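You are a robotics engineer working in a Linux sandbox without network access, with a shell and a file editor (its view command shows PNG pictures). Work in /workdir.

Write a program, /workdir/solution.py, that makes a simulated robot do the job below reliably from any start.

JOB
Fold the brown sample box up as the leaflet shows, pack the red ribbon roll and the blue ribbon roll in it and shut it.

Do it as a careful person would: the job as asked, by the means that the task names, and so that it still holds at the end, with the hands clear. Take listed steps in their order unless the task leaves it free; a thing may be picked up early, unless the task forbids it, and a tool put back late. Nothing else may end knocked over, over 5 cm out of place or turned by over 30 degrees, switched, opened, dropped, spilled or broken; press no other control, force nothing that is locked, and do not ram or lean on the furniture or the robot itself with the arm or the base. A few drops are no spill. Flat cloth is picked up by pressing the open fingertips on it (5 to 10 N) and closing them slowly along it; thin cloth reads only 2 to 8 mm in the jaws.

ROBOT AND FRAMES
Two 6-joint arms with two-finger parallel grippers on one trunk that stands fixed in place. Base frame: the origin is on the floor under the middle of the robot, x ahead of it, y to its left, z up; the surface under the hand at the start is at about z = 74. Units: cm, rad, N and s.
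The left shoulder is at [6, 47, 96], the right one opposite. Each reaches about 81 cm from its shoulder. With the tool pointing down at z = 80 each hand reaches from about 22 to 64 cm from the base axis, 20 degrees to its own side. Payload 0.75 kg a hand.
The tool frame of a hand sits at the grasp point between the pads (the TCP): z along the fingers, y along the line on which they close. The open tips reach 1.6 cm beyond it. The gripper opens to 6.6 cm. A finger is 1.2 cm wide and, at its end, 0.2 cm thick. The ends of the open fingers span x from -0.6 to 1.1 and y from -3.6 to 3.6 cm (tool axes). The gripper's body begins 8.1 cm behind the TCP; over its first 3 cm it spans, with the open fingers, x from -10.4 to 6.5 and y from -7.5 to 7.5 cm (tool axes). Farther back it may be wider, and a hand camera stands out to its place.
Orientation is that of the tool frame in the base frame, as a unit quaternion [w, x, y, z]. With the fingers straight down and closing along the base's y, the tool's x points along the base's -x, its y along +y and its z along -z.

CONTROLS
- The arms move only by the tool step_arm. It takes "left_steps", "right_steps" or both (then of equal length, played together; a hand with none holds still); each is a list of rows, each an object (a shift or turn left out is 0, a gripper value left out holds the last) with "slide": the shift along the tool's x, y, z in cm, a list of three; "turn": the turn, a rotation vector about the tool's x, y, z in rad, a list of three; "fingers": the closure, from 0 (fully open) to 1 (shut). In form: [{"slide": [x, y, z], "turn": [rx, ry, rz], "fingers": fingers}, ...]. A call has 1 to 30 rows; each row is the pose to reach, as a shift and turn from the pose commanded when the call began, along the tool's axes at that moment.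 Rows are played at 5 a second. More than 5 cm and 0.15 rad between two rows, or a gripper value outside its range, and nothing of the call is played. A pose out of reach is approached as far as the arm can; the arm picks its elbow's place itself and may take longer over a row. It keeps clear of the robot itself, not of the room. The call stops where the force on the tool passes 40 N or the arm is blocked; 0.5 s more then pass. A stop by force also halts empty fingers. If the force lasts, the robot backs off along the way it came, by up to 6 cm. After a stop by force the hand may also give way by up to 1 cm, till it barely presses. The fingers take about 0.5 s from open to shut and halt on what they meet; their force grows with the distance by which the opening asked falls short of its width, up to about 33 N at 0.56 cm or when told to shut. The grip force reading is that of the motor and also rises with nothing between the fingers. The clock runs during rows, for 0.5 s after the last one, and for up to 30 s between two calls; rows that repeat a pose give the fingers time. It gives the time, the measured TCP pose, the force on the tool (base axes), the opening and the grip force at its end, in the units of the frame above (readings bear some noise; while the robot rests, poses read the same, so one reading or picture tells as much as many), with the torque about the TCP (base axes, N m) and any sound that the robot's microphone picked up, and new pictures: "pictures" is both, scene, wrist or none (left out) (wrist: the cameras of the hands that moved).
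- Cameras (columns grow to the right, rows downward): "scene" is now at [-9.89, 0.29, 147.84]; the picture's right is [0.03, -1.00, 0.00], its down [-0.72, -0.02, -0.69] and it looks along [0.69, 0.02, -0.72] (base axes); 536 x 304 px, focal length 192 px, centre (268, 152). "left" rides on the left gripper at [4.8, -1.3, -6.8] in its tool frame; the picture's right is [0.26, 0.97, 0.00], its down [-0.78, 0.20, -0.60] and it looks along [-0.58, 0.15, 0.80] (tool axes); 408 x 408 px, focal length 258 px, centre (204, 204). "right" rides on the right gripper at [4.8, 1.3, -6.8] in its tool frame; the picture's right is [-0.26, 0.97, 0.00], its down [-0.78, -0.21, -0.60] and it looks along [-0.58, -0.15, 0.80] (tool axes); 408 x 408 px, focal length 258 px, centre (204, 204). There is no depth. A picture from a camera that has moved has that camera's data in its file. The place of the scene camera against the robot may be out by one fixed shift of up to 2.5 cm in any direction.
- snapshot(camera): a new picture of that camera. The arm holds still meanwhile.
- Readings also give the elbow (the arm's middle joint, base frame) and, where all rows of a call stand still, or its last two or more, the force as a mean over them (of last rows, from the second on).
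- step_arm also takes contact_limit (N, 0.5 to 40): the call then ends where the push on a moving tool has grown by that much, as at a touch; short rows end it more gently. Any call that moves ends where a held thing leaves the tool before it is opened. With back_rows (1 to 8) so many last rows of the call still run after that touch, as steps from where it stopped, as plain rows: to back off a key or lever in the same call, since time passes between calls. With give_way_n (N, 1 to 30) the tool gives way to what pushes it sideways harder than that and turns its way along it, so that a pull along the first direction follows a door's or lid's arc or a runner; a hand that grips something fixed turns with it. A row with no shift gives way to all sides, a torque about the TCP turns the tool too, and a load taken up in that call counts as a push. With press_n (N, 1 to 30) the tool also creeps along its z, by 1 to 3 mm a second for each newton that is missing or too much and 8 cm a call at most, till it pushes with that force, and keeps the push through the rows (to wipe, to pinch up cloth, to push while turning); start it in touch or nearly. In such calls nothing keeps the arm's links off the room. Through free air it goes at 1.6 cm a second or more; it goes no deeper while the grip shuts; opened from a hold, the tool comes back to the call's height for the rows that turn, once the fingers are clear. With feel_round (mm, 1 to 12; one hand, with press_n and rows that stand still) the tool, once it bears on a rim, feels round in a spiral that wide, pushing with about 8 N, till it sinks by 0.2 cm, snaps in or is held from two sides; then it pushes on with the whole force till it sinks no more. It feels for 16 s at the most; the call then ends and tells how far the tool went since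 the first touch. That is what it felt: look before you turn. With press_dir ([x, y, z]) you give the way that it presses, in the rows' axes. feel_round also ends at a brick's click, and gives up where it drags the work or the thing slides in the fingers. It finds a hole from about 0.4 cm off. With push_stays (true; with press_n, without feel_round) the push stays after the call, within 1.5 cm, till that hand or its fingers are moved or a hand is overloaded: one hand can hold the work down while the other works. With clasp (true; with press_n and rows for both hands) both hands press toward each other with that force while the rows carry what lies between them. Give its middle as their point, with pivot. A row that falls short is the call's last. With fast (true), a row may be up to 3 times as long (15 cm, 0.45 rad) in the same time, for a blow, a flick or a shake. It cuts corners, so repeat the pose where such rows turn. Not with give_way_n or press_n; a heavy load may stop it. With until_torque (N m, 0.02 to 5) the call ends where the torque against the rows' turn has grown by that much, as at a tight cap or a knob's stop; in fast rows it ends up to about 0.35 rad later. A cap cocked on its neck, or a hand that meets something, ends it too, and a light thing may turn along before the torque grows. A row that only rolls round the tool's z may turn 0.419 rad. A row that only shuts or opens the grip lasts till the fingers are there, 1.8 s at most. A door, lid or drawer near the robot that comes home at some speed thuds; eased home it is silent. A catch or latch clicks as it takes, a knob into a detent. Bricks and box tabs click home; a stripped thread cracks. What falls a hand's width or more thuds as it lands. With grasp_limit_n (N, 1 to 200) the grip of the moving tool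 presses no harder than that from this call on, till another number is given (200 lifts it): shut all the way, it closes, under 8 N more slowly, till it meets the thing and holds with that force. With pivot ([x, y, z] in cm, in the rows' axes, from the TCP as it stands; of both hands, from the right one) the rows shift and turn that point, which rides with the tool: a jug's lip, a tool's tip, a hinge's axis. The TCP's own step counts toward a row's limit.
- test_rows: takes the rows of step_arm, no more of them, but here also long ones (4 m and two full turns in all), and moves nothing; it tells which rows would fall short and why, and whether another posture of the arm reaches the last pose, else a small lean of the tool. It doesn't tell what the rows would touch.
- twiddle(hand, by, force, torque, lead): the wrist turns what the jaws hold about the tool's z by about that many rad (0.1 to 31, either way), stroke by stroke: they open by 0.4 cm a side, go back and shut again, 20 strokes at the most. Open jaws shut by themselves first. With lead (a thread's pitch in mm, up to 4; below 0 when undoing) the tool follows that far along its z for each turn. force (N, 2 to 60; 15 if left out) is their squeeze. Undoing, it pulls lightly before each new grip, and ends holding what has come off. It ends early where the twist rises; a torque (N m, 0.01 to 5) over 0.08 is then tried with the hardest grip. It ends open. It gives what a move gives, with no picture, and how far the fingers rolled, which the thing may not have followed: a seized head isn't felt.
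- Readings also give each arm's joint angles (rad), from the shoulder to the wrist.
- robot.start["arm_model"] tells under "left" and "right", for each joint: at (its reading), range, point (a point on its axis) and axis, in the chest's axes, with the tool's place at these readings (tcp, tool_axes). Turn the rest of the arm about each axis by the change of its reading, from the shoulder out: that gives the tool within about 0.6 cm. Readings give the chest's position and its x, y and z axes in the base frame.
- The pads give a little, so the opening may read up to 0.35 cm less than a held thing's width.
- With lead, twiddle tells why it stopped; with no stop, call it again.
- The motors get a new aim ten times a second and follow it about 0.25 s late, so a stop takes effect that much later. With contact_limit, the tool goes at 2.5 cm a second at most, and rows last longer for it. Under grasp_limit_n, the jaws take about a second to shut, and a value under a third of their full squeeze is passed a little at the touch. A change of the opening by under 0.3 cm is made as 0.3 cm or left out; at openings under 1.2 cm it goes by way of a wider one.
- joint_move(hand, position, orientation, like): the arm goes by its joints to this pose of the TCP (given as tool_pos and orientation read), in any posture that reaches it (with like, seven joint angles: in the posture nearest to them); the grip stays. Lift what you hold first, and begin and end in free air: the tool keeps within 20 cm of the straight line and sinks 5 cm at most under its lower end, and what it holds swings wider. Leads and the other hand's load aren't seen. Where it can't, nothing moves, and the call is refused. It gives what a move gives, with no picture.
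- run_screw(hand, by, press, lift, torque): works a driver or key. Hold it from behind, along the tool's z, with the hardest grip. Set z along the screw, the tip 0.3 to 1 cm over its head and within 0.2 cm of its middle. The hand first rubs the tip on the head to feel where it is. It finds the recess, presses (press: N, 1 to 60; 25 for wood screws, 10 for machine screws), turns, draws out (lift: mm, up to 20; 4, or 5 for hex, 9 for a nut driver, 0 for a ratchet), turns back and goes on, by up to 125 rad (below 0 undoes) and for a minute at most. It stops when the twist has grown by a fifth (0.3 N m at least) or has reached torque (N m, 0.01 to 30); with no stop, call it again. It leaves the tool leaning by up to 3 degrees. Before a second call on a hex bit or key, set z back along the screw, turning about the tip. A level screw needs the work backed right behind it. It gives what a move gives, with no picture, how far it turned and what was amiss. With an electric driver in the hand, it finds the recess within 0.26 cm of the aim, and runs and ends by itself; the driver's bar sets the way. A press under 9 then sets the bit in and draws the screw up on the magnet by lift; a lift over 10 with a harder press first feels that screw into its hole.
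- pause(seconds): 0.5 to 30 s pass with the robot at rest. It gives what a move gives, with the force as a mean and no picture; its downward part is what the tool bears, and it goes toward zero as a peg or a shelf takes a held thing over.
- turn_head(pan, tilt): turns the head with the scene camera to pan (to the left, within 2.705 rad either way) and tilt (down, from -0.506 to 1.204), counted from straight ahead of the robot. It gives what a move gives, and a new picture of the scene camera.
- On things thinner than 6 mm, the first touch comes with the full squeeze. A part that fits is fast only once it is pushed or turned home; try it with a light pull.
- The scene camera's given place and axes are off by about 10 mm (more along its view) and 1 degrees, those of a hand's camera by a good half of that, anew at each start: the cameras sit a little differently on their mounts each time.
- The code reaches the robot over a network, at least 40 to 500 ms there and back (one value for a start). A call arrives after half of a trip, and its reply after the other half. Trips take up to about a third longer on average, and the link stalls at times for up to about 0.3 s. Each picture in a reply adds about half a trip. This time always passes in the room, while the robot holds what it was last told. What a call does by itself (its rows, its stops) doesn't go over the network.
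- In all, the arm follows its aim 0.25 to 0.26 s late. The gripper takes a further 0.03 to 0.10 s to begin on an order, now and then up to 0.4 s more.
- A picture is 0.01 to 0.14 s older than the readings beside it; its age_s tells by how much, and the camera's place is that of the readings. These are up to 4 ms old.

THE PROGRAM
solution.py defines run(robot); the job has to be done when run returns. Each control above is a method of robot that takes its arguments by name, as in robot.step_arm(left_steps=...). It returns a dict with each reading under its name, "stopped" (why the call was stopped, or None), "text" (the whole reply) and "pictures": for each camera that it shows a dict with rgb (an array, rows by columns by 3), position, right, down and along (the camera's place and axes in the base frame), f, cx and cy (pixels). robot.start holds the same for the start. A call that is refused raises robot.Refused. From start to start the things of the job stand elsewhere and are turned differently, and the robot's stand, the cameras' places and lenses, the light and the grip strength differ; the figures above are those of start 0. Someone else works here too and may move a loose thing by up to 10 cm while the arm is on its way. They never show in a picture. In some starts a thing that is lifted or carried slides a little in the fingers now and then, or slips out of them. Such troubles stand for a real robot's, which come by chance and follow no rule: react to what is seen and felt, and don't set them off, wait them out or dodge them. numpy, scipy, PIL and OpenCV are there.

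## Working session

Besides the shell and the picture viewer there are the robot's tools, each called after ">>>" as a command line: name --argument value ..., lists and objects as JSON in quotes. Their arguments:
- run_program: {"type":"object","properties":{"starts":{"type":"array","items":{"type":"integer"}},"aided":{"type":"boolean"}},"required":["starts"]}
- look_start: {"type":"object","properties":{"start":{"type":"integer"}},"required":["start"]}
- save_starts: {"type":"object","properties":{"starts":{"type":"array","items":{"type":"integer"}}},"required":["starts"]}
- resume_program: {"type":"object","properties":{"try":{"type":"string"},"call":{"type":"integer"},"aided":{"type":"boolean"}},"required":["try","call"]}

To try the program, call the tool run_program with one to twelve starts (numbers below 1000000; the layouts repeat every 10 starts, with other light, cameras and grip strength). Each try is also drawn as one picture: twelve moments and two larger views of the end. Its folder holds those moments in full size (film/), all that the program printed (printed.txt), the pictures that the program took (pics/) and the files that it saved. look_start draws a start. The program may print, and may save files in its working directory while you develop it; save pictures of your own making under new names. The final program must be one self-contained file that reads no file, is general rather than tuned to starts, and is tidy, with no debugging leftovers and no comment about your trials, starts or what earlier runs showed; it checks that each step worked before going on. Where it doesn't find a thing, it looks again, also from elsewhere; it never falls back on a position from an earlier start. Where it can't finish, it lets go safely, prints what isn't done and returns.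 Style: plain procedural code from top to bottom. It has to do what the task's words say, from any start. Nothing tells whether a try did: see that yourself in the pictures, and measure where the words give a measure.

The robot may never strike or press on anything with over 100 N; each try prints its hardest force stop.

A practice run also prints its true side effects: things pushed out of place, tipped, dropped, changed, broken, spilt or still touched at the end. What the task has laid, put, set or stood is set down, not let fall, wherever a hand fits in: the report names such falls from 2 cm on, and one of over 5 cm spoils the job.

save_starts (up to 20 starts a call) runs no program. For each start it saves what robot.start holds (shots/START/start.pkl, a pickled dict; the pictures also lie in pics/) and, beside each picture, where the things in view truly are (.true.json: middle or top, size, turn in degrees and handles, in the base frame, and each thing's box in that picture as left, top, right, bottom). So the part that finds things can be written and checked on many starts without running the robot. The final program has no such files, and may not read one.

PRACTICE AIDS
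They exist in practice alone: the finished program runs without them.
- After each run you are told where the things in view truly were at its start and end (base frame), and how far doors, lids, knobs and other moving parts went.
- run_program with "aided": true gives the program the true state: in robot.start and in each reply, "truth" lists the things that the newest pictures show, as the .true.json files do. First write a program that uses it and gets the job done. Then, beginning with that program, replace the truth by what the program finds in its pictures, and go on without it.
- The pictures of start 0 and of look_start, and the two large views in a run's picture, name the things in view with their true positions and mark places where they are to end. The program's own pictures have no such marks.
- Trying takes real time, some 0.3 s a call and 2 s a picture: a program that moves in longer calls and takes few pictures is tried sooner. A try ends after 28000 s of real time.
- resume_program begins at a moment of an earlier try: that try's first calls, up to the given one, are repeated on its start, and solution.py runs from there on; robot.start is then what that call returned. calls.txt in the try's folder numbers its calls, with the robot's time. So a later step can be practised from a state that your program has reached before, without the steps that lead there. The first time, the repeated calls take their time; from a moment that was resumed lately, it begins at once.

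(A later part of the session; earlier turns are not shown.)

```bash
cd /workdir; cat box.py steps.py
```

```text
# ---------------------------------------------------------------- the box

def mirrored(half):
    return half + [(-x, y) for x, y in half[::-1]]


def make_panels():
    """The blank: x across, y towards the lid. Each panel has a parent, a point on its crease,
    the way it sticks out from there, and an outline."""
    panels = {
        'floor': (None, (0, 0), (0, 0), mirrored([(7.6, -8.15), (7.6, 8.15)])),
        'front wall': ('floor', (0, -8.15), (0, -1), mirrored([(7.7, -13.1), (7.7, -8.15)])),
        'wall top': ('front wall', (0, -13.1), (0, -1), mirrored([(7.45, -13.75), (7.45, -13.1)])),
        'inner wall': ('wall top', (0, -13.75), (0, -1), mirrored([(7.1, -18.5), (7.39, -13.75)])),
        'back wall': ('floor', (0, 8.15), (0, 1), mirrored([(7.7, 8.15), (7.7, 13.05)])),
        'lid': ('back wall', (0, 13.05), (0, 1), mirrored([(7.3, 13.05), (7.3, 28.3)])),
        'lid flap': ('lid', (0, 28.3), (0, 1), mirrored([(6.82, 28.3), (5.55, 32.69)]))}
    for name, s in (('right', 1), ('left', -1)):
        side = name + ' side'
        for key, parent, crease, out, outline in (
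                (side, 'floor', (7.6, 0), (1, 0), [(7.6, -7.85), (12.6, -7.85), (12.6, 7.85), (7.6, 7.85)]),
                (name + ' front ear', side, (10.15, -7.85), (0, -1),
                 [(7.9, -13.83), (11.41, -13.83), (12.4, -11.83), (12.4, -7.85), (7.9, -7.85)]),
                (name + ' back ear', side, (10.15, 7.85), (0, 1),
                 [(7.9, 7.85), (12.4, 7.85), (12.4, 11.58), (11.41, 13.58), (7.9, 13.58)]),
                (name + ' lid wing', 'lid', (7.3, 22.3), (1, 0),
                 [(7.3, 13.6), (8.2, 14.1), (9, 14.68), (10, 15.9), (11.32, 18.31), (11.32, 26.3), (7.3, 27.9)])):
            panels[key] = (parent, (s * crease[0], crease[1]), (s * out[0], out[1]),
                           [(s * x, y) for x, y in outline][::s])
    for name, (parent, crease, out, outline) in panels.items():
        crease, out = vec(*crease, CARD / 2), vec(*out, 0)
        outline = np.array([(x, y, CARD / 2) for x, y in outline])
        panels[name] = SimpleNamespace(parent=parent, crease=crease, out=out, axis=np.cross(out, UP),
                                       outline=outline, width=((outline - crease) @ out).max())
    return panels


CARD = .3
ROLL_WIDTH, ROLL_HEIGHT = 5.6, 1.9
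COLOURS = 'red', 'blue'
SIDES = {1: 'right', -1: 'left'}
PANELS = make_panels()


def panel_frames(place, angles):
    """Turn and shift that take each panel from the flat blank to where it is."""
    frames = {'floor': (rz(place[2]), vec(place[0], place[1], TABLE))}
    for name, panel in PANELS.items():
        if panel.parent:
            R, p = frames[panel.parent]
            fold = about(panel.axis, angles[name])
            frames[name] = R @ fold, p + R @ (panel.crease - fold @ panel.crease)
    return frames


def at(x, y, z=0.):
    """A point given in the box's own axes."""
    return rz(S.place[2]) @ vec(x, y, z) + vec(S.place[0], S.place[1], TABLE)


def way(x, y, z=0.):
    return rz(S.place[2]) @ vec(x, y, z)


def in_box(point):
    """A place on the table in the box's own axes."""
    return (rz(S.place[2]).T @ vec(*(point[:2] - S.place[:2]), 0))[:2]


def crease_of(name):
    """Middle of a panel's crease, its outward way when unfolded, and its axis."""
    panel = PANELS[name]
    R, p = panel_frames(S.place, S.angles)[panel.parent]
    return p + R @ panel.crease, R @ panel.out, R @ panel.axis


def work_balls(without=()):
    """Raised card edges and loose rolls, as balls."""
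    points = []
    for name, (R, p) in panel_frames(S.place, S.angles).items():
        if name not in without:
            corners = PANELS[name].outline @ R.T + p
            for a, b in zip(corners, np.roll(corners, 1, 0)):
                points += list(np.linspace(a, b, int(np.linalg.norm(b - a) / 2) + 2))
    balls = [(*p, .2) for p in points if p[2] > TABLE + .8]
    return np.array(balls + [(*p, TABLE, 3.2) for p in S.rolls.values()] + [(0, 0, 0, 0)])


def comfort(h, poses, opening, obstacles, other=None):
    """The least margin (cm, or tenths of a rad) along these poses."""
    least, last = 9., None
    for pose in poses:
        q = solve(h, *pose)
        least = min(least, 10 * ease(h, q))
        if least < 0:
            return least
        if last is not None and np.abs(q - last).max() > 1.6:
            return -1.
        last = q
        balls = arm_balls(h, q, opening)
        least = min(least, room_gap(balls), ball_gap(balls[balls[:, 3] > 1.85], obstacles))
        if other is not None:
            least = min(least, ball_gap(balls, other) - .4)
    return least


# ---------------------------------------------------------------- placing the work within reach

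AMPLE = 1.5         # more margin than this is no better
EASY = .7           # a plan with this score needs no better place


def arrive(h, tip, R):
    """Go to where a piece of work begins, and make sure that the box is still there."""
    if OTHER[h] not in S.busy:
        park(OTHER[h])
    travel(h, tip, R)
    if not S.busy and box_moved():
        raise Upset


def approach(h, tip, R, opening, stop=1.):
    """From above down to just over that pose."""
    arrive(h, tip + 9 * UP, R)
    if abs(gap(h) - opening) > 1.5:
        nudge(h, gaps=opening)
    follow(h, [(tip + stop * UP, R)], 1.5, gaps=opening)


def leanings(h, point, leans, turns=(0, 90, 180, 270), side=0):
    """Orientations that point down, and by these angles away from the shoulder."""
    away = about(UP, side) @ unit((point - S.arm[h].shoulder) * (1, 1, 0))
    for lean in leans:
        for turn in turns:
            yield lean, about(np.cross(away, UP), lean) @ frame(-UP, about(UP, turn) @ away)


def option(margin, drawback=0., **details):
    """One way to do a piece of work. It scores its least margin, less a share for what speaks against it."""
    margin = min(margin, AMPLE)
    return SimpleNamespace(margin=margin, score=margin - drawback * max(margin, 0) / AMPLE, **details)


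def best_of(options):
    return max(options, key=lambda c: c.score, default=option(-9))


def depend(plan, part):
    """A plan is no better than this part of it."""
    plan.margin, plan.score = min(plan.margin, part.margin), min(plan.score, part.score)
    return part


def feasible(plan):
    if plan.margin < 0:
        raise Upset
    return plan


def haul(h, shift, press):
    """Drag the pinned card along."""
    goal = tips(h)[0] + shift
    for _ in range(4):
        left = (goal - tips(h)[0]) * (1, 1, 0)
        far = np.linalg.norm(left)
        if far < .8:
            break
        slide(h, left * (1 + .5 / far), press, int(far / .9) + 2, hold=1)


def drag(shift):
    obstacles, choices = work_balls(), []
    for h in HANDS:
        for y in (0, -3, 3):
            point = at(0, y, CARD)
            for lean, R in leanings(h, point, (0, 15, 30)):
                margin = min(comfort(h, [(point, R)], 0, obstacles),
                             comfort(h, [(point + shift, R)], 0, obstacles + (*shift, 0)))
                choices.append(option(margin, (lean + abs(y)) / 60, h=h, pose=(point, R)))
    plan = feasible(best_of(choices))
    approach(plan.h, *plan.pose, 0)
    bear_down(plan.h, 8)
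    before = tips(plan.h)[0]
    haul(plan.h, shift, 8)
    S.place[:2] += (tips(plan.h)[0] - before)[:2]
    lift(plan.h, 9)


def footprint(place):
    """Points all round the box, if it stood there."""
    R, p = stacked_frames(np.r_[place, box_state()[3:]])
    return np.einsum('nij,nj->ni', R[RIM_PANEL], RIM_POINT) + p[RIM_PANEL]


def places_between(start, goal, count=5):
    turn = (goal[2] - start[2] + np.pi) % (2 * np.pi) - np.pi
    return np.linspace(start, (goal[0], goal[1], start[2] + turn), count)


def room_at(place, rolls):
    """The box's least margin there to the table's edge, the leaflet and these rolls."""
    rim = footprint(place)
    margins = [mapped(S.footing, rim[RIM_PANEL == 0]).min() - 1, mapped(S.elbow_room, rim).min() - 2.5]
    return min(margins + [np.linalg.norm(rim[:, :2] - roll, axis=1).min() - 4.5 for roll in rolls])


def has_room(start, goal, rolls):
    least = min(room_at(start, rolls), 0)
    return all(room_at(place, rolls) >= least for place in places_between(start, goal)[1:])


def work_place():
    """Where both arms work best, with the lid to the robot's right, as far as the table allows."""
    places = [vec(x, y, np.radians(turn)) for x in (38, 40, 42, 44) for y in range(-16, 5, 2) for turn in (180, 170, 160)]
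    return min(places, key=lambda p: abs(p[0] - 40) / 4 + abs(p[1]) / 6 + 5 * (np.pi - p[2]) + 3 * max(1 - room_at(p, []), 0))


def standing_sides():
    return [side for side in SIDES if S.angles[SIDES[side] + ' side'] > 60]


def plan_carry(sides, goal=None):
    """Take a standing side between the fingers and slide the box along by it."""
    obstacles, choices = work_balls(), []
    places = [S.place] if goal is None else places_between(S.place, goal, 4)
    for side in sides:
        for h in HANDS:
            for y in (-3, 3):
                for lean in (-30, -15, 0, 15, 30):
                    for flip in (1, -1):
                        tip, R = vec(7.8 * side, y, 2.3), about((1, 0, 0), lean) @ frame(-UP, vec(flip, 0, 0))
                        poses = [(vec(p[0], p[1], TABLE) + rz(p[2]) @ tip, rz(p[2]) @ R) for p in places]
                        margin = min(comfort(h, poses[:1], 5, obstacles), comfort(h, poses, 5, obstacles[-1:]))
                        choices.append(option(margin, (lean / 60) ** 2, h=h, poses=poses, goal=places[-1]))
    return best_of(choices)


def take_side(plan):
    h, (tip, R) = feasible(plan).h, plan.poses[-1]
    approach(h, *plan.poses[0], 5.4, stop=0)
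    nudge(h, gaps=0, hold=5, grasp_limit_n=20)
    follow(h, plan.poses, .8, 3, hold=1)
    nudge(h, gaps=4, hold=2)
    S.place = plan.goal.copy()
    follow(h, [(tip + 9 * UP, R)], 1.5)


def carry(goal):
    """To the goal, or as far towards it as one hand reaches."""
    for part in places_between(S.place, goal, 4)[:0:-1]:
        plan = plan_carry(standing_sides(), part)
        if plan.score > .3:
            break
    take_side(plan)


def arrange(planner, *arguments):
    """A plan for the next piece of work; the box is moved first if it lies awkwardly."""
    plan = planner(*arguments)
    if plan.score >= EASY:
        return plan
    place, best, goal = S.place.copy(), plan.score + .25, None
    loose = [centre for colour, centre in S.rolls.items() if not packed(colour)]
    middle, turns = (work_place(), (0, -.17, .17)) if standing_sides() else (place, (0,))
    steps = [vec(x, y, turn) for x in range(-12, 13, 3) for y in range(-12, 13, 3) for turn in turns]
    for far, step in sorted(((np.linalg.norm(step * (1, 1, 20)), step) for step in steps), key=lambda s: s[0])[:100]:
        if goal is not None and best > EASY + .2 - far / 20:
            break
        if has_room(place, middle + step, loose):
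            S.place = middle + step
            score = planner(*arguments).score - far / 40
            if score > best:
                best, goal = score, S.place
    S.place = place
    if goal is not None:
        if standing_sides() and plan_carry(standing_sides(), goal).score > .3:
            carry(goal)
        else:
            drag((goal - place) * (1, 1, 0))
        look()
        plan = planner(*arguments)
    return feasible(plan)


def erect(side):
    """A side that has sagged outward is gripped upright; the crease's friction keeps it there."""
    take_side(arrange(plan_carry, [side]))


# ---------------------------------------------------------------- raising a panel with one hand
# One fingertip pins the card inside the crease, the other takes the panel's edge, and the hand
# rolls about the first. Card springs back by a good third, so it takes several strokes.

PIN = 23            # N
SQUEEZE = 17        # N
ROLL = 36           # degrees
BEND_ROLL = 34


def sprung(angle):
    """Where a crease comes to rest that was bent so far."""
    return .64 * (angle - 10)


def astride(pin, R, out, axis, roll, opening):
    """The hand's pose with one fingertip on the pin point."""
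    turn = about(axis, roll)
    return pin + turn @ out * opening / 2, turn @ R


def plan_pinch(name, inside, span, path, shoves):
    """A hand that goes through these rolls and openings, pinning the card so far inside the crease."""
    crease, out, axis = crease_of('wall top' if name == 'inner wall' else name)
    footing = mapped(S.footing, crease + (span - inside) * out)[0] / 2
    obstacles, choices = work_balls([name]), []
    for h in HANDS:
        for lean in range(-30, 31, 10):
            for along in (0,) if name == 'inner wall' else (-2, 0, 2):
                for flip in (1, -1):
                    R = about(out, lean) @ frame(-UP, flip * out)
                    pin = crease + along * axis - inside * out + CARD / 2 * UP
                    poses = [astride(pin, R, out, axis, *state) for state in path]
                    shoved = [(tip - shove * out, turned) for (tip, turned), shove in zip(poses, shoves)]
                    margin = min(comfort(h, poses, 4, obstacles), comfort(h, shoved, 4, obstacles[-1:]), footing)
                    choices.append(option(margin, (lean / 32) ** 2 + abs(along) / 20, h=h, R=R, pin=pin))
    plan = best_of(choices)
    vars(plan).update(out=out, axis=axis, inside=inside, span=span)
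    return plan


def plan_stroke(name):
    width, angle = PANELS[name].width, S.angles[name]
    if name == 'inner wall':
        width, angle = width + .6, angle + S.angles['wall top']
    flat = angle < 7
    reach = width * np.cos(np.radians(angle)) + CARD / 2 * np.sin(np.radians(angle)) + (.55 if flat else .7)
    inside = min(FULL_GAP - reach, 1.5)
    span = inside + reach
    plan = plan_pinch(name, inside, span, ((-5, span), (ROLL / 2, span - 1), (ROLL + 2, 3)), (-.5, 2, 3))
    plan.width, plan.flat = width, flat
    return plan


def bend_path(name, furthest, inside):
    """Rolls and openings that bend a standing panel on: first the outer pad takes its edge, then the fingertip its face."""
    first, radius, path = min(S.angles[name], 90), inside * np.sin(np.radians(BEND_ROLL)), []
    for angle in np.linspace(first, furthest, int((furthest - first) / 4) + 2):
        a, t = np.radians((angle, np.interp(angle, (first, 90 + BEND_ROLL), (2, BEND_ROLL))))
        if angle < 90 + BEND_ROLL:
            opening = inside * np.cos(t) + PANELS[name].width * np.cos(a - t) + CARD / 2
        else:
            across = inside + radius * np.cos(a) + CARD / 2 * np.sin(a)
            rise = radius * np.sin(a) - CARD / 2 * (1 + np.cos(a))
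            t, opening = np.arctan2(rise, across), np.hypot(rise, across)
        path.append((np.degrees(t), min(opening - .15, FULL_GAP)))
    return path


def plan_bend(name, furthest):
    reach = PANELS[name].width * max(np.cos(np.radians(S.angles[name])), 0) + CARD / 2 + .6
    inside = min(FULL_GAP - reach, 4.3)
    return plan_pinch(name, inside, FULL_GAP, [(1, FULL_GAP), *bend_path(name, furthest, inside)[::-5][::-1]], ())


def finger(plan, side, pose):
    """The outer (+1) or the inner (-1) fingertip."""
    return pose[0] + side * pose[1] @ plan.R.T @ plan.out * gap(plan.h) / 2


def rolled(plan, pose):
    return np.degrees(np.arcsin((pose[1] @ plan.R.T @ plan.out)[2] / np.cross(plan.axis, plan.out)[2]))


def trace(plan, path, press, hold=0, **options):
    """Keep the pinning fingertip still through these rolls and openings."""
    aim = S.arm[plan.h].pose
    pin, lead = finger(plan, -1, aim), rolled(plan, aim) - rolled(plan, tips(plan.h))
    poses = [astride(pin, plan.R, plan.out, plan.axis, roll + lead, opening) for roll, opening in path]
    nudge(plan.h, poses, press, [opening for _, opening in path], hold, **options)


def stroke(name):
    plan = arrange(plan_stroke, name)
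    h, out, axis, arm = plan.h, plan.out, plan.axis, S.arm[plan.h]
    approach(h, *astride(plan.pin, plan.R, out, axis, -5 if plan.flat else 1, plan.span), plan.span)
    S.expected = {name: S.angles[name] if plan.flat else 73}
    bear_down(h, PIN)
    if plan.flat:
        first = S.now[h + '_moment'] @ axis
        for _ in range(10):
            nudge(h, swing(h, finger(plan, 1, arm.pose), axis, .6, 1), PIN, hold=1)
            if S.now[h + '_moment'] @ axis < first - .04 * PIN:
                break
    landed = finger(plan, -1, tips(h))
    slight = name == 'inner wall' and not plan.flat     # raised far, it would be in the way of the ears
    closure = plan.width - 1.75 if slight else .62 * plan.inside
    gripping = max(plan.width - 2, closure + .3)        # a narrower opening means that the edge has slipped
    slide(h, -(.4 if plan.flat or slight else 1.4) * out, PIN, gaps=closure, hold=3, grasp_limit_n=SQUEEZE)
    start = finger(plan, -1, tips(h))
    for _ in range(7):
        slide(h, -.8 * out, PIN, 3, hold=1)
        if (start - finger(plan, -1, tips(h))) @ out > .3:
            break
    kept = ROLL * slight        # how far the edge has been raised
    for _ in range(5):
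        step = min(13, ROLL - rolled(plan, tips(h)))
        if step < 2 or (plan.flat or slight) and gap(h) < gripping:
            break
        nudge(h, drifting(swing(h, finger(plan, -1, arm.pose), axis, step, 1.5 if plan.flat else 2.5), -.045 * step * out), PIN)
        if gap(h) > gripping:
            kept = max(kept, rolled(plan, tips(h)))
    nudge(h, press=PIN, hold=10)
    if plan.flat or slight or gap(h) > gripping:
        settle({name: max(S.angles[name], sprung(S.angles[name] + kept))})
    slide(h, 1.5 * out, 7, hold=1)
    trace(plan, np.linspace((rolled(plan, tips(h)), gap(h)), (3, plan.span), 17)[1:], 7)
    haul(h, out * ((landed - finger(plan, -1, tips(h))) @ out), 7)
    lift(h, 9)


def bend(name, furthest):
    plan = arrange(plan_bend, name, furthest)
    h = plan.h
    approach(h, *astride(plan.pin, plan.R, plan.out, plan.axis, 1, plan.span), plan.span)
    ears = {ear: -5. for ear in HINGES if PANELS[ear].parent == name and abs(S.angles[ear]) < 30}
    S.expected = {name: sprung(furthest - 12), **ears}
    bear_down(h, 15)
    path = bend_path(name, furthest, plan.inside + (plan.pin - finger(plan, -1, tips(h))) @ plan.out)
    trace(plan, path, PIN, 8, grasp_limit_n=25)
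    trace(plan, path[::-2] + [(2, plan.span)], 8)
    lift(h, 9)
```

```bash
cd /workdir; mkdir -p old/r76; cp lib.py motion.py box.py see.py look.py steps.py front.py lid.py pack.py main.py hook.py old/r76/; tail -25 runs/076_start32/dev.txt; echo; tail -30 runs/076_start36/dev.txt
```

```text
1003 look t1720 (43.2 -1.1 179) e(-0.1 1.1 2) RBE=77/81 RW=99/97 cpu1
1003 stroke lid flap
1032 look t1773 (43.5 1.2 177) e(-0.0 1.2 1) cpu1
1032 stroke lid flap
1055 look t1816 (43.6 2.4 176) e(-0.1 1.1 1) cpu1
1055 stroke lid flap
1081 look t1864 (44.8 2.3 175) e(-0.1 1.1 1) FL=78/78 cpu1
1081 lift_lid
1081 carry [40.    0.    2.97]
1094 look t1891 (39.6 0.0 170) e(-0.1 0.9 1) cpu1
1105 look t1910 (40.1 -1.1 170) e(-0.2 0.8 1) cpu1
1123 look t1949 (40.4 -1.3 171) e(-0.1 1.0 2) RBE=89/83 BW=30/30 LID=8/8 FL=55/53 cpu1
1132 look t1961 (40.0 -0.4 171) e(0.0 1.2 1) RBE=85/83 BW=24/28 LID=12/8 FL=51/53 cpu1
1132 move_roll red
1156 look t2000 (40.0 -0.4 171) e(0.0 1.2 1) RBE=82/83 BW=23/28 LID=13/8 cpu1
1156 move_roll blue
1180 look t2038 (40.0 -0.4 171) e(0.0 1.2 1) BW=23/28 LID=13/8 cpu1
1180 tuck_lid
1216 withdraw
1221 withdraw
1227 withdraw
1233 withdraw
1239 withdraw
1241 withdraw
1241 end real 1091

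469 carry [42.   -6.    3.14]
482 look t727 (41.8 -5.9 180) e(-0.1 -0.1 0) IW=27/19 cpu1
482 fold_ear 1 1
493 look t744 (42.2 -6.7 180) e(-0.1 -0.2 -0) RFE=-1/-0 IW=27/19 cpu1
514 look t772 (42.3 -6.8 180) e(-0.1 -0.2 -0) RS=73/74 RBE=75/79 IW=27/19 cpu1
514 fold_ear -1 1
535 look t800 (42.4 -6.9 180) e(-0.1 -0.2 -0) LS=76/77 LBE=76/78 IW=27/19 cpu1
535 fold_ear 1 -1
544 look t812 (42.0 -6.4 180) e(-0.2 -0.1 0) IW=27/19 cpu2
555 look t829 (42.1 -6.1 181) e(-0.2 -0.0 1) RS=77/74 RBE=74/78 cpu1
577 look t860 (42.2 -6.1 181) e(-0.1 -0.1 1) RFE=84/84 RBE=73/78 cpu1
577 fold_ear -1 -1
600 look t893 (42.3 -6.0 181) e(-0.1 -0.1 1) LFE=83/87 RBE=73/78 cpu1
600 raise_front
617 look t920 (42.2 -5.8 182) e(-0.1 -0.0 1) RFE=79/84 RBE=73/78 FW=41/39 IW=14 cpu1
626 look t930 (41.9 -6.2 181) e(-0.1 -0.1 0) RS=71 IW=14/18 cpu1
626 erect 1
639 look t951 (41.7 -6.2 182) e(-0.1 -0.1 -0) RS=79 cpu2
639 erect -1
652 look t971 (41.4 -6.2 183) e(-0.1 -0.1 1) LS=81 IW=14/18 cpu2
652 roll_over
663 look t988 (41.5 -5.9 183) e(-0.1 -0.0 1) RS=83/78 RBE=74/78 cpu1
739 HEARD thud
744 withdraw
750 withdraw
757 withdraw
763 withdraw
771 withdraw
773 withdraw
773 end real 659
```

```bash
cd /workdir; cat see.py look.py
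```

```text
# ---------------------------------------------------------------- matching the box to pictures
# The box's state is one vector: x, y, turn, then the angle of each crease. The cameras' errors are
# another: turn and shift of the scene camera, then turn, shift and joint offsets for each hand.

HINGES = list(PANELS)[1:]
CAMERAS = {'scene': slice(0, 6), 'left': slice(6, 18), 'right': slice(18, 30)}
ERROR_SPREAD = np.array([.02] * 3 + [2.] * 3 + ([.01] * 3 + [.4] * 3 + [.015] * 3 + [.03, .03, .05]) * 2)
WARM = .22          # log of red over blue, halfway from the table to the card


def make_rim():
    """Points along all edges of the panels: the panel's number, the point, and the ways along and out."""
    rim = []
    for k, (name, panel) in enumerate(PANELS.items()):
        for a, b in zip(panel.outline, np.roll(panel.outline, -1, 0)):
            n = int(np.linalg.norm(b - a) / .9) or 1
            for point in np.linspace(a, b, 2 * n + 1)[1::2]:
                tab = name == 'inner wall' and point[1] < -18.4 and 2.5 < abs(point[0]) < 5.9
                rim.append((k, point - (0, .28 * tab, 0), unit(b - a), np.cross(unit(b - a), UP)))
    return [np.array(column) for column in zip(*rim)]


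RIM_PANEL, RIM_POINT, RIM_ALONG, RIM_OUT = make_rim()
CORNERS = np.array([np.pad(p.outline, ((0, 7 - len(p.outline)), (0, 0)), 'edge') for p in PANELS.values()])
SPANS = np.roll(CORNERS, -1, 1) - CORNERS
FENCES = np.dstack([-SPANS[..., 1], SPANS[..., 0], np.cross(CORNERS, SPANS)[..., 2]])


def box_state():
    return np.r_[S.place, [S.angles[name] for name in HINGES]]


def stacked_frames(state):
    R, p = zip(*panel_frames(state[:3], dict(zip(HINGES, state[3:]))).values())
    return np.array(R), np.array(p)


def eye(view, errors=None):
    """A camera's axes and place, corrected."""
    e = (S.errors if errors is None else errors)[CAMERAS[view.camera]]
    if view.camera == 'scene':
        return view.R @ rot(e[:3]), view.p + e[3:]
    tcp, R = chain(view.camera, view.q + e[6:])[:2]
    return R @ view.R @ rot(e[:3]), tcp + R @ (view.p + e[3:6])


def pixels(view, seen):
    """Where points given in the camera's axes show."""
    return view.centre + view.f * seen[..., :2] / np.maximum(seen[..., 2:], 1)


def project(view, points):
    return pixels(view, (points - view.eye[1]) @ view.eye[0])


def ground(view, uv, height=0.):
    """The points at this height over the table that show at these pixels."""
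    ray = np.insert((uv - view.centre) / view.f, 2, 1, -1) @ view.eye[0].T
    return view.eye[1] + ray * (TABLE + height - view.eye[1][2]) / np.minimum(ray[..., 2:], -.01)


def sample(image, uv):
    uv = uv.astype(np.float32)
    return cv2.remap(image, uv[..., 0], uv[..., 1], cv2.INTER_LINEAR)


def robot_mask(view, shape):
    mask = np.zeros(shape, np.uint8)
    for h in HANDS:
        q = joints(h) + S.arm[h].offset
        points = chain(h, q)[2]
        upper = np.c_[np.linspace(points[2], points[1], 9), np.full(9, 4.)]
        fore = np.c_[np.linspace(points[2], points[3], 9), np.full(9, 3.5)]
        balls = np.vstack([arm_balls(h, q, gap(h)), upper, fore])
        seen = (balls[:, :3] - view.eye[1]) @ view.eye[0]
        for uv, depth, radius in zip(pixels(view, seen), seen[:, 2], balls[:, 3]):
            if depth > radius + 1.5:
                cv2.circle(mask, (int(uv[0]), int(uv[1])), int(view.f * radius / depth), 1, -1)
    return mask > 0


def digest(camera, shot):
    """A picture with the table made grey: where it shows card, where surely none, and its edges."""
    view = SimpleNamespace(camera=camera, f=shot['f'], centre=vec(shot['cx'], shot['cy']) - .5,
                           R=np.array([shot['right'], shot['down'], shot['along']]).T, p=vec(*shot['position']))
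    if camera != 'scene':
        view.q = joints(camera)
        tcp, R = chain(camera, view.q)[:2]
        view.R, view.p = R.T @ view.R, R.T @ (view.p - tcp)
    view.eye = eye(view)
    rgb = cv2.GaussianBlur(shot['rgb'].astype(np.float32), (0, 0), .6) + 4
    grid = np.dstack(np.mgrid[:rgb.shape[0], :rgb.shape[1]][::-1])
    view.hidden = hidden = robot_mask(view, rgb.shape[:2]) | (ground(view, grid, DECK[1] - TABLE)[..., 0] < DECK[0] + 1)
    spots = ground(view, grid)
    grey = rgb[~hidden & (np.hypot(spots[..., 0] - 45, spots[..., 1] / 2) < 24) & (rgb[..., 1] > 85)
               & (rgb[..., 0] < 1.43 * rgb[..., 2])]
    if len(grey) > 500:
        S.white[camera] = np.median(grey, 0)
    view.rgb = rgb = rgb / S.white[camera]
    view.warm = np.log(rgb[..., 0] / rgb[..., 2])
    yellow = np.log(rgb[..., 1] / rgb[..., 2]) - .57 * view.warm
    card = (view.warm > WARM) & (np.abs(yellow) < .06 + .15 * view.warm) & (rgb[..., 0] > .27)
    clear = (np.abs(view.warm) <= WARM) & (rgb[..., 1] > .38)
    view.card = (card * 1. - clear).astype(np.float32) * ~hidden
    view.stray = cv2.dilate(((rgb[..., 0] < .2) | hidden).astype(np.float32), np.ones((5, 5)))
    shade = np.log(rgb[..., 1])
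    gx, gy = (cv2.Sobel(shade, -1, *d, scale=.125) for d in ((1, 0), (0, 1)))
    view.edges = cv2.GaussianBlur(np.dstack([gx * gx, 2 * gx * gy, gy * gy]), (0, 0), .8)
    view.scale = view.f / np.linalg.norm(view.eye[1] - vec(42, 0, TABLE))
    return view


def picture(camera):
    return digest(camera, call('snapshot', camera=camera)['pictures'][camera])


def silhouette(view, frames):
    R, p = frames
    mask = np.zeros(view.card.shape, np.uint8)
    for corners in project(view, CORNERS @ R.transpose(0, 2, 1) + p[:, None]):
        cv2.fillConvexPoly(mask, (16 * corners).astype(np.int32), 1, shift=4)
    return mask


def nearest_hits(rays, R, p):
    """The panel that each ray meets first and at what multiple of the ray; all in the camera's axes."""
    local, origin = rays @ R, -np.einsum('ki,kij->kj', p, R)
    t = (CARD / 2 - origin[:, 2:]) / (local[..., 2] + 1e-9)
    hits = origin[:, None] + t[..., None] * local
    hits[..., 2] = 1
    t[(t < 0) | ((FENCES @ hits.transpose(0, 2, 1)).min(1) < -1e-6)] = np.inf
    return t.argmin(0), t.min(0)


def visible_edges(view, frames):
    """The edge points that should show: against the table, or against card that faces another way."""
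    R, p = view.eye[0].T @ frames[0], (frames[1] - view.eye[1]) @ view.eye[0]
    own = R[RIM_PANEL]
    point, along, out = (np.einsum('nij,nj->ni', own, v) for v in (RIM_POINT, RIM_ALONG, RIM_OUT))
    point += p[RIM_PANEL]
    far = np.linalg.norm(point, axis=1)
    across = np.cross(point, along)
    length = np.linalg.norm(across, axis=1) + 1e-9
    across *= (np.sign((across * out).sum(1)) / length)[:, None]
    face = np.sign((across * own[..., 2]).sum(1)) * CARD / 2
    panel, t = nearest_hits(np.vstack([point + .5 * across, point - .02 * across]), R, p)
    beyond, (depth, before) = panel[:len(point)], (t.reshape(2, -1) - 1) * far
    normal = across[:, :2] / (np.linalg.norm(across[:, :2], axis=1, keepdims=True) + 1e-9)
    outer = np.isinf(depth)
    inner = ~outer & (depth > -.8) & (np.abs((R[beyond, :, 2] * own[..., 2]).sum(1)) < .87)
    shown = (outer | inner) & (before > -.5) & (point[:, 2] > 5)
    face *= outer
    uv = pixels(view, point + face[:, None] * own[..., 2])
    return SimpleNamespace(panel=RIM_PANEL[shown], point=(RIM_POINT + face[:, None] * UP)[shown], uv=uv[shown],
                           normal=normal[shown], outer=outer[shown], length=(length / far)[shown])


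def edge_strength(view, uv, normal):
    x, y = normal[..., 0], normal[..., 1]
    energy = (sample(view.edges, uv) * np.stack([x * x, x * y, y * y], -1)).sum(-1)
    return np.sqrt(np.maximum(energy, 0))


def agreement(views, state):
    """How well a state fits the pictures, in square cm of card."""
    frames, total = stacked_frames(state), 0
    for view in views:
        total += cv2.sumElems(view.card * silhouette(view, frames))[0] / view.scale ** 2
        edges = visible_edges(view, frames)
        if len(edges.uv):
            strength = np.minimum(edge_strength(view, edges.uv[None], edges.normal[None])[0] / .06, 1) - .45
            seen = (sample(view.stray, edges.uv[None])[0] < .5) * np.abs(sample(view.card, edges.uv[None])[0])
            total += (strength * seen * edges.length)[~edges.outer].sum()
    return total


def align(view, state):
    """The shift in the picture at which the box's outline fits best, and how well."""
    mask = silhouette(view, stacked_frames(state))
    x, y, w, h = cv2.boundingRect(mask)
    if w * h == 0:
        return 0, np.zeros(2)
    reach = 50
    field = np.pad(view.card, reach)[y:y + h + 2 * reach, x:x + w + 2 * reach]
    fits = cv2.matchTemplate(field, mask[y:y + h, x:x + w].astype(np.float32), cv2.TM_CCORR)
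    _, best, _, where = cv2.minMaxLoc(fits)
    return best, vec(*where) - reach


def measure_edges(view, frames, reach, shift):
    """For each edge point, the nearest such edge in the picture."""
    edges = visible_edges(view, frames)
    if not len(edges.uv):
        return edges
    steps = np.arange(-reach - 2.5, reach + 2.6, .5)
    uv = edges.uv[:, None] + shift + edges.normal[:, None] * steps[:, None]
    warm, card = sample(view.warm, uv) - WARM, sample(view.card, uv)
    strength = edge_strength(view, uv, edges.normal[:, None])
    before, here, after = strength[:, 4:-6], strength[:, 5:-5], strength[:, 6:-4]
    crossing = (warm[:, 5:-5] > 0) & (warm[:, 6:-4] <= 0) & (card[:, 2:-8] > .5) & (card[:, 10:] < -.5)
    peak = ((here > before) & (here >= after) & (here > np.maximum(.03, .6 * here.max(1, keepdims=True)))
            & (sample(view.stray, uv)[:, 5:-5] < .5) & (card[:, :-10] + card[:, 10:] > .5))
    outer = edges.outer[:, None]
    part = np.where(outer, warm[:, 5:-5] / (warm[:, 5:-5] - warm[:, 6:-4] + 1e-9),
                    (before - after) / 2 / (before - 2 * here + after - 1e-9))
    offsets = np.where(np.where(outer, crossing, peak), steps[5:-5] + .5 * part, np.inf)
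    offset = offsets[np.arange(len(offsets)), np.abs(offsets).argmin(1)]
    found = np.isfinite(offset)
    edges.uv = edges.uv + shift + edges.normal * np.where(found, offset, 0)[:, None]
    return SimpleNamespace(**{key: value[found] for key, value in vars(edges).items()})


def improve(residuals, z):
    """One Gauss-Newton step, and the weight that the data give the result."""
    now = residuals(z)
    slopes = np.array([residuals(z + step) - now for step in 1e-4 * np.eye(len(z))]).T / 1e-4
    return z - np.linalg.lstsq(slopes, now, rcond=None)[0], slopes.T @ slopes


def refine(views, state, spread, reaches, calibrating=False, shifts=None):
    """Least squares on the edges. Returns the state and the median miss in pixels."""
    free, first, old = spread > 0, state, S.errors
    count, z = free.sum(), np.zeros(free.sum() + calibrating * len(old))

    def unpack(z):
        state = first.copy()
        state[free] += z[:count] * spread[free]
        return state, old + z[count:] * ERROR_SPREAD if calibrating else old

    def misses(z):
        state, errors = unpack(z)
        R, p = stacked_frames(state)
        for view, edges in found:
            axes, place = eye(view, errors) if calibrating else view.eye
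            points = np.einsum('nij,nj->ni', R[edges.panel], edges.point) + p[edges.panel]
            yield ((pixels(view, (points - place) @ axes) - edges.uv) * edges.normal).sum(1)

    def residuals(z):
        return np.concatenate([z[:count], S.known @ z[count:] if calibrating else [], weights * np.concatenate(list(misses(z)))])

    for reach in reaches:
        state, S.errors = unpack(z)
        found = []
        for k, view in enumerate(views):
            view.eye = eye(view)
            found.append((view, measure_edges(view, stacked_frames(state), max(2, round(reach * view.scale)),
                                              shifts[k] if shifts else 0)))
        shifts = None
        if not any(len(edges.uv) for _, edges in found):
            return state, np.inf
        trust = np.concatenate([np.where(e.outer, 1, .5) * e.length / (.6 + .15 * v.scale) for v, e in found])
        width = np.concatenate([np.full(len(e.uv), .3 + reach * v.scale / 4) for v, e in found])
        for _ in range(3):
            miss = np.concatenate(list(misses(z)))
            weights = trust / np.sqrt(1 + (miss / (width + np.median(np.abs(miss)))) ** 2)
            z, weight = improve(residuals, z)
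    state, S.errors = unpack(z)
    for view in views:
        view.eye = eye(view)
    covariance = np.linalg.inv(weight)
    if calibrating:
        S.known = np.linalg.cholesky(np.linalg.inv(covariance[count:, count:])).T
    return state, np.median(np.abs(miss))


def search(view, state, turns):
    """The best place for the box, far and wide, in one picture."""
    best, choice = -np.inf, state
    for turn in turns:
        trial = state.copy()
        trial[2] += np.radians(turn)
        for _ in range(3):
            score, shift = align(view, trial)
            middle = vec(*trial[:2], TABLE)
            trial[:2] = ground(view, project(view, middle) + shift)[:2]
        if score > best:
            best, choice = score, trial
    return choice


# ---------------------------------------------------------------- looking

GAZE = unit(vec(-.13, 0, 1))            # the part of a hand's picture that its fingers leave clear
LOOKOUT = {'left': vec(33, 31, 97), 'right': vec(33, -36, 99)}
TILT = .88                              # of the head
PLACE_SPREAD = vec(1, 1, .1)


def travel(h, tip, R):
    """A move through free air, by way of a higher place if the work or the other hand is in between."""
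    other = OTHER[h]
    obstacles = np.vstack([work_balls(), arm_balls(other, joints(other) + S.arm[other].offset, gap(other))])
    start, first, last = tips(h), joints(h) + S.arm[h].offset, solve(h, tip, R)
    if last is None:
        raise Upset

    def clearance(qs):
        path = np.vstack([np.linspace(a, b, 9)[1:] for a, b in zip(qs, qs[1:])])[:-1]
        return min(min(ball_gap(b, obstacles), (b[:, 2] - b[:, 3]).min() - TABLE, room_gap(b))
                   for b in (arm_balls(h, q, gap(h)) for q in path))

    routes = [[]]
    for rise in (5, 10, 16):
        for back in (0, 8):
            shift = vec(0, -back * MIRROR[h], rise)
            routes += [[(start[0] + shift, start[1])], [(tip + shift, R)], [(start[0] + shift, start[1]), (tip + shift, R)]]
    best, choice = -np.inf, []
    for route in routes:
        qs = [solve(h, *pose) for pose in route]
        if all(ease(h, q) > 0 for q in qs):
            room = clearance([first, *qs, last])
            if room > best + .3:
                best, choice = room, route
            if best > 2.5:
                break
    for pose in choice + [(tip, R)]:
        goto(h, *pose)


def gazing(target, tip, right):
    """The hand's orientation that shows the target from this place."""
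    return frame(target - tip, right) @ frame(GAZE, vec(0, 1, 0)).T


def park(h):
    """Out of the way, with open fingers and the box in view."""
    tip = LOOKOUT[h]
    R = gazing(at(0, 3 + 4 * MIRROR[h], 2), tip, vec(MIRROR[h], 0, 0))
    if np.linalg.norm(tips(h)[0] - tip) > 3 or np.linalg.norm(rotvec(tips(h)[1].T @ R)) > .15:
        travel(h, tip, R)
    if gap(h) < FULL_GAP - .3:
        nudge(h, gaps=FULL_GAP, hold=1)


def calibration_poses(h, count):
    """Views of the blank in postures as unlike each other as can be."""
    obstacles, poses, postures = work_balls(), [], []
    for target in (at(0, -9), at(0, 6), at(0, 23)):
        for side in (-50, 0, 50):
            for lean, R in leanings(h, target, (0, 20, 40, 55), side=side):
                for distance in (16, 24):
                    pose = target - distance * R @ GAZE, R
                    if pose[0][0] > DECK[0] + 6 and pose[0][2] > TABLE + 11 and comfort(h, [pose], FULL_GAP, obstacles) > 2.5:
                        poses.append(pose)
                        postures.append(solve(h, *pose) * (2, 2, 2, 1, 1.5, .7))
                        break
    postures = np.array(postures)
    chosen = [np.linalg.norm(postures - postures.mean(0), axis=1).argmin()]
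    while len(chosen) < count:
        chosen.append(np.linalg.norm(postures[:, None] - postures[chosen], axis=2).min(1).argmax())
    return [poses[k] for k in sorted(chosen, key=lambda k: postures[k][5])]


def accept(state):
    S.place, S.angles = vec(*state[:2], state[2] % (2 * np.pi)), dict(zip(HINGES, state[3:]))


def settle(angles):
    """These creases are known, and stay as they are till they are worked on."""
    S.angles.update(angles)
    S.loose -= set(angles)
    S.expected = {name: angle for name, angle in S.expected.items() if name not in angles}


def block_of(centre):
    """Points on the two rims of a roll that lies there."""
    ring = [ROLL_WIDTH / 2 * vec(np.cos(a), np.sin(a), 0) for a in np.arange(0, 6.28, .2)]
    return np.array([vec(*centre, TABLE + z) + p for z in (0, ROLL_HEIGHT) for p in ring])


def hull_middle(points):
    m = cv2.moments(cv2.convexHull(points.astype(np.float32)))
    return vec(m['m10'], m['m01']) / (m['m00'] + 1e-9), m['m00']


def find_roll(view, colour):
    """Where the picture shows that roll, and its size there against that of a roll lying flat."""
    red, green, blue = np.log(view.rgb).transpose(2, 0, 1)
    tint = red - np.maximum(green, blue) - (green - blue).clip(0) if colour == 'red' else blue - np.maximum(red, green)
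    mask = (tint > (.27 if colour == 'red' else .14)) & (view.rgb.max(2) > .2)
    count, labels = cv2.connectedComponents(cv2.morphologyEx(mask.astype(np.uint8), cv2.MORPH_CLOSE, np.ones((3, 3))))
    best = None
    for k in np.flatnonzero(np.bincount(labels.ravel())[1:] > 15) + 1:
        blob = np.argwhere(labels == k)[:, None, ::-1] + [(-.4, 0), (.4, 0), (0, -.4), (0, .4)]
        middle, area = hull_middle(blob.reshape(-1, 2))
        centre = seen = ground(view, middle, ROLL_HEIGHT / 2)[:2]
        for _ in range(2):
            model, model_area = hull_middle(project(view, block_of(centre)))
            centre = centre + seen - ground(view, model, ROLL_HEIGHT / 2)[:2]
        size = area / (model_area + 1e-9)
        if 18 < centre[0] < 80 and abs(centre[1]) < 65 and .3 < size < 1.6:
            if best is None or abs(size - 1) < abs(best[1] - 1):
                best = centre, size
    return best


def chart_table(views):
    """Map how far each spot is from the table's edge, and from things that are no part of the job."""
    x, y = np.mgrid[:CHART[0], :CHART[1]]
    spots = np.dstack([x, y - CHART[1] // 2, np.full(CHART, TABLE)])
    top, drop, busy = np.zeros((3, *CHART), np.uint8)

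    def disc(size):
        return cv2.getStructuringElement(cv2.MORPH_ELLIPSE, (size, size))

    for view in views:
        view.eye = eye(view)
        uv, job = project(view, spots), silhouette(view, stacked_frames(box_state()))
        for centre in S.rolls.values():
            cv2.fillConvexPoly(job, cv2.convexHull(project(view, block_of(centre)).astype(np.int32)), 1)
        seen = sample(1 - cv2.dilate(view.hidden.astype(np.float32), disc(7)), uv) > .9
        light = sample(view.rgb[..., 1], uv)
        top |= seen & (light > .5)
        drop |= seen & (light < .4)
        marked = sample(view.edges[..., 0] + view.edges[..., 2], uv) > .06 ** 2
        busy[seen] = (marked & (sample(cv2.dilate(job, disc(9)), uv) == 0))[seen]
    parts = cv2.connectedComponents(cv2.morphologyEx(top, cv2.MORPH_OPEN, disc(5)))[1]
    table = np.zeros(CHART, np.uint8)
    cv2.fillConvexPoly(table, cv2.convexHull(cv2.findNonZero(np.uint8(parts == mapped(parts, at(0, 0))))), 1)
    S.footing = cv2.distanceTransform(table, cv2.DIST_L2, 5) - cv2.distanceTransform(1 - table, cv2.DIST_L2, 5)
    count, parts, sizes, _ = cv2.connectedComponentsWithStats(
        cv2.morphologyEx(busy & (S.footing > 4), cv2.MORPH_CLOSE, disc(5)))
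    free = np.ones(CHART, np.uint8)
    for k in np.flatnonzero(sizes[1:, cv2.CC_STAT_AREA] > 40) + 1:
        cv2.fillConvexPoly(free, cv2.convexHull(cv2.findNonZero(np.uint8(parts == k))), 0)
    S.elbow_room = cv2.distanceTransform(free, cv2.DIST_L2, 5)


def fits(views, state):
    """Whether the pictures show card, and hardly any table, within the box's outline."""
    card = empty = 0
    for view in views:
        inside = view.card[silhouette(view, stacked_frames(state)) > 0]
        card, empty = card + (inside > 0).sum() / view.scale ** 2, empty + (inside < 0).sum() / view.scale ** 2
    return card > 90 * len(views) and empty < .13 * card


def box_moved():
    view, state = picture('scene'), box_state()
    best, shift = align(view, state)
    here = (view.card * silhouette(view, stacked_frames(state))).sum()
    return np.linalg.norm(shift) > .9 * view.scale and best - here > 20 * view.scale ** 2


def track(views, expected):
    """Fit the box to the pictures, starting from where it was and what should have happened to it."""
    before = box_state()
    hoped = np.r_[S.place, [expected.get(name, S.angles[name]) for name in HINGES]]
    loose = [k for k, name in enumerate(HINGES, 3) if name in S.loose]
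    toll = np.where(before == hoped, .12, .04)[3:]

    def merit(state):
        return agreement(views, state) - toll @ np.minimum(np.abs(state - before), np.abs(state - hoped) + 2)[3:]

    def placed(state):
        return refine(views, state, np.r_[PLACE_SPREAD, 0 * state[3:]], (.9, .5))[0]

    def scan(state, keys, step):
        trials = [state]
        for k in keys:
            low = -40 if 'ear' in HINGES[k - 3] else -8 * (state[k] > 8)
            angles = np.arange(low, 126, step)
            if len(keys) > 1:
                angles = angles[angles < max(before[k], hoped[k]) + 35]
            trials = [np.r_[trial[:k], angle, trial[k + 1:]] for trial in trials for angle in angles]
        return max([state] + trials, key=merit)

    seeds = [hoped, before] + [search(views[0], seed, range(-12, 13, 4)) for seed in (hoped, before)]
    state = max((placed(seed) for seed in seeds), key=merit)
    for k in loose:
        parent = PANELS[HINGES[k - 3]].parent
        if hoped[k] != before[k] and parent in expected:
            state = scan(state, (HINGES.index(parent) + 3, k), 9)
    for _ in range(2):
        first = state
        for k in loose:
            state = scan(state, (k,), 6)
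        spread = np.r_[PLACE_SPREAD, [6. * (k in loose) for k in range(3, len(state))]]
        state = refine(views, state, spread, (.7, .45, .3))[0]
        if np.abs(state - first)[3:].max() < 10:
            break
    return state


def gather():
    """Pictures from the head, and from each hand that is free to withdraw."""
    free = [h for h in HANDS if h not in S.busy]
    for h in sorted(free, key=lambda h: -np.linalg.norm(tips(h)[0] - LOOKOUT[h])):
        park(h)
    call('pause', seconds=.5)
    return [picture(camera) for camera in ('scene', *free)]


def note_rolls(views):
    for colour in COLOURS:
        found = [f for f in (find_roll(view, colour) for view in views) if f]
        S.rolls.pop(colour, None)
        if found:
            S.rolls[colour] = min(found, key=lambda f: abs(f[1] - 1))[0]


def glances():
    """Pictures from the head turned this way and that; it ends turned as before."""
    for pan, tilt in ((.6, TILT), (-.6, TILT), (0, TILT - .3), (0, TILT + .25)):
        view = digest('scene', call('turn_head', pan=pan, tilt=tilt)['pictures']['scene'])
        call('turn_head', pan=0, tilt=TILT)
        yield view


def look():
    """Bring up to date where the box and the rolls are, and how far each crease is folded."""
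    expected, S.expected, elsewhere = S.expected, {}, glances()
    S.loose |= set(expected)
    for attempt in range(5):
        try:
            views = gather()
        except Upset:
            withdraw()
            continue
        state = track(views, expected)
        if fits(views, state):
            accept(state)
            note_rolls(views)
            return
        withdraw()
        S.place = search(next(elsewhere) if attempt else views[0], box_state(), range(0, 360, 10))[:3]
    raise GiveUp('the box is not to be seen')


def seek_roll(colour):
    elsewhere = glances()
    while colour not in S.rolls:
        view = next(elsewhere, None)
        if view is None:
            raise GiveUp('the %s roll is not to be seen' % colour)
        found = find_roll(view, colour)
        if found:
            S.rolls[colour] = found[0]


def calibrate():
    """Find the errors of the cameras and the joints from many views of the flat blank. False if it moved meanwhile."""
    views, known = [], (S.errors, S.known)
    for h in HANDS:
        for pose in calibration_poses(h, 7):
            travel(h, *pose)
            call('pause', seconds=.5)
            views.append(picture(h))
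        park(h)
        if box_moved():
            return False
    views += gather()
    state = box_state()
    shifts = [align(view, state)[1] for view in views]
    state, miss = refine(views, state, np.r_[3 * PLACE_SPREAD, 0 * state[3:]], (1.5, 1.2, .8, .5, .4), True, shifts)
    if miss > .6:
        S.errors, S.known = known
        return False
    for h in HANDS:
        S.arm[h].offset = S.errors[CAMERAS[h]][6:]
        take_stock(h)
    accept(state)
    return True


def survey():
    """Find the blank, the rolls, the table's edges and the leaflet, and calibrate."""
    first = digest('scene', call('turn_head', pan=0, tilt=TILT)['pictures']['scene'])
    accept(search(first, box_state(), range(0, 360, 10)))
    elsewhere = glances()
    for _ in range(4):
        views = gather()
        state = search(views[0], box_state(), range(0, 360, 10))
        state = refine(views[:1], state, np.r_[2 * PLACE_SPREAD, 0 * state[3:]], (2, 1, .5))[0]
        if not fits(views[:1], state):
            accept(search(next(elsewhere), state, range(0, 360, 10)))
            continue
        accept(state)
        note_rolls(views[:1])
        chart_table([first, views[0]])
        if calibrate():
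            views = gather()
            note_rolls(views)
            chart_table([first, views[0]])
            return
    raise GiveUp('the flat box is not to be seen')
```

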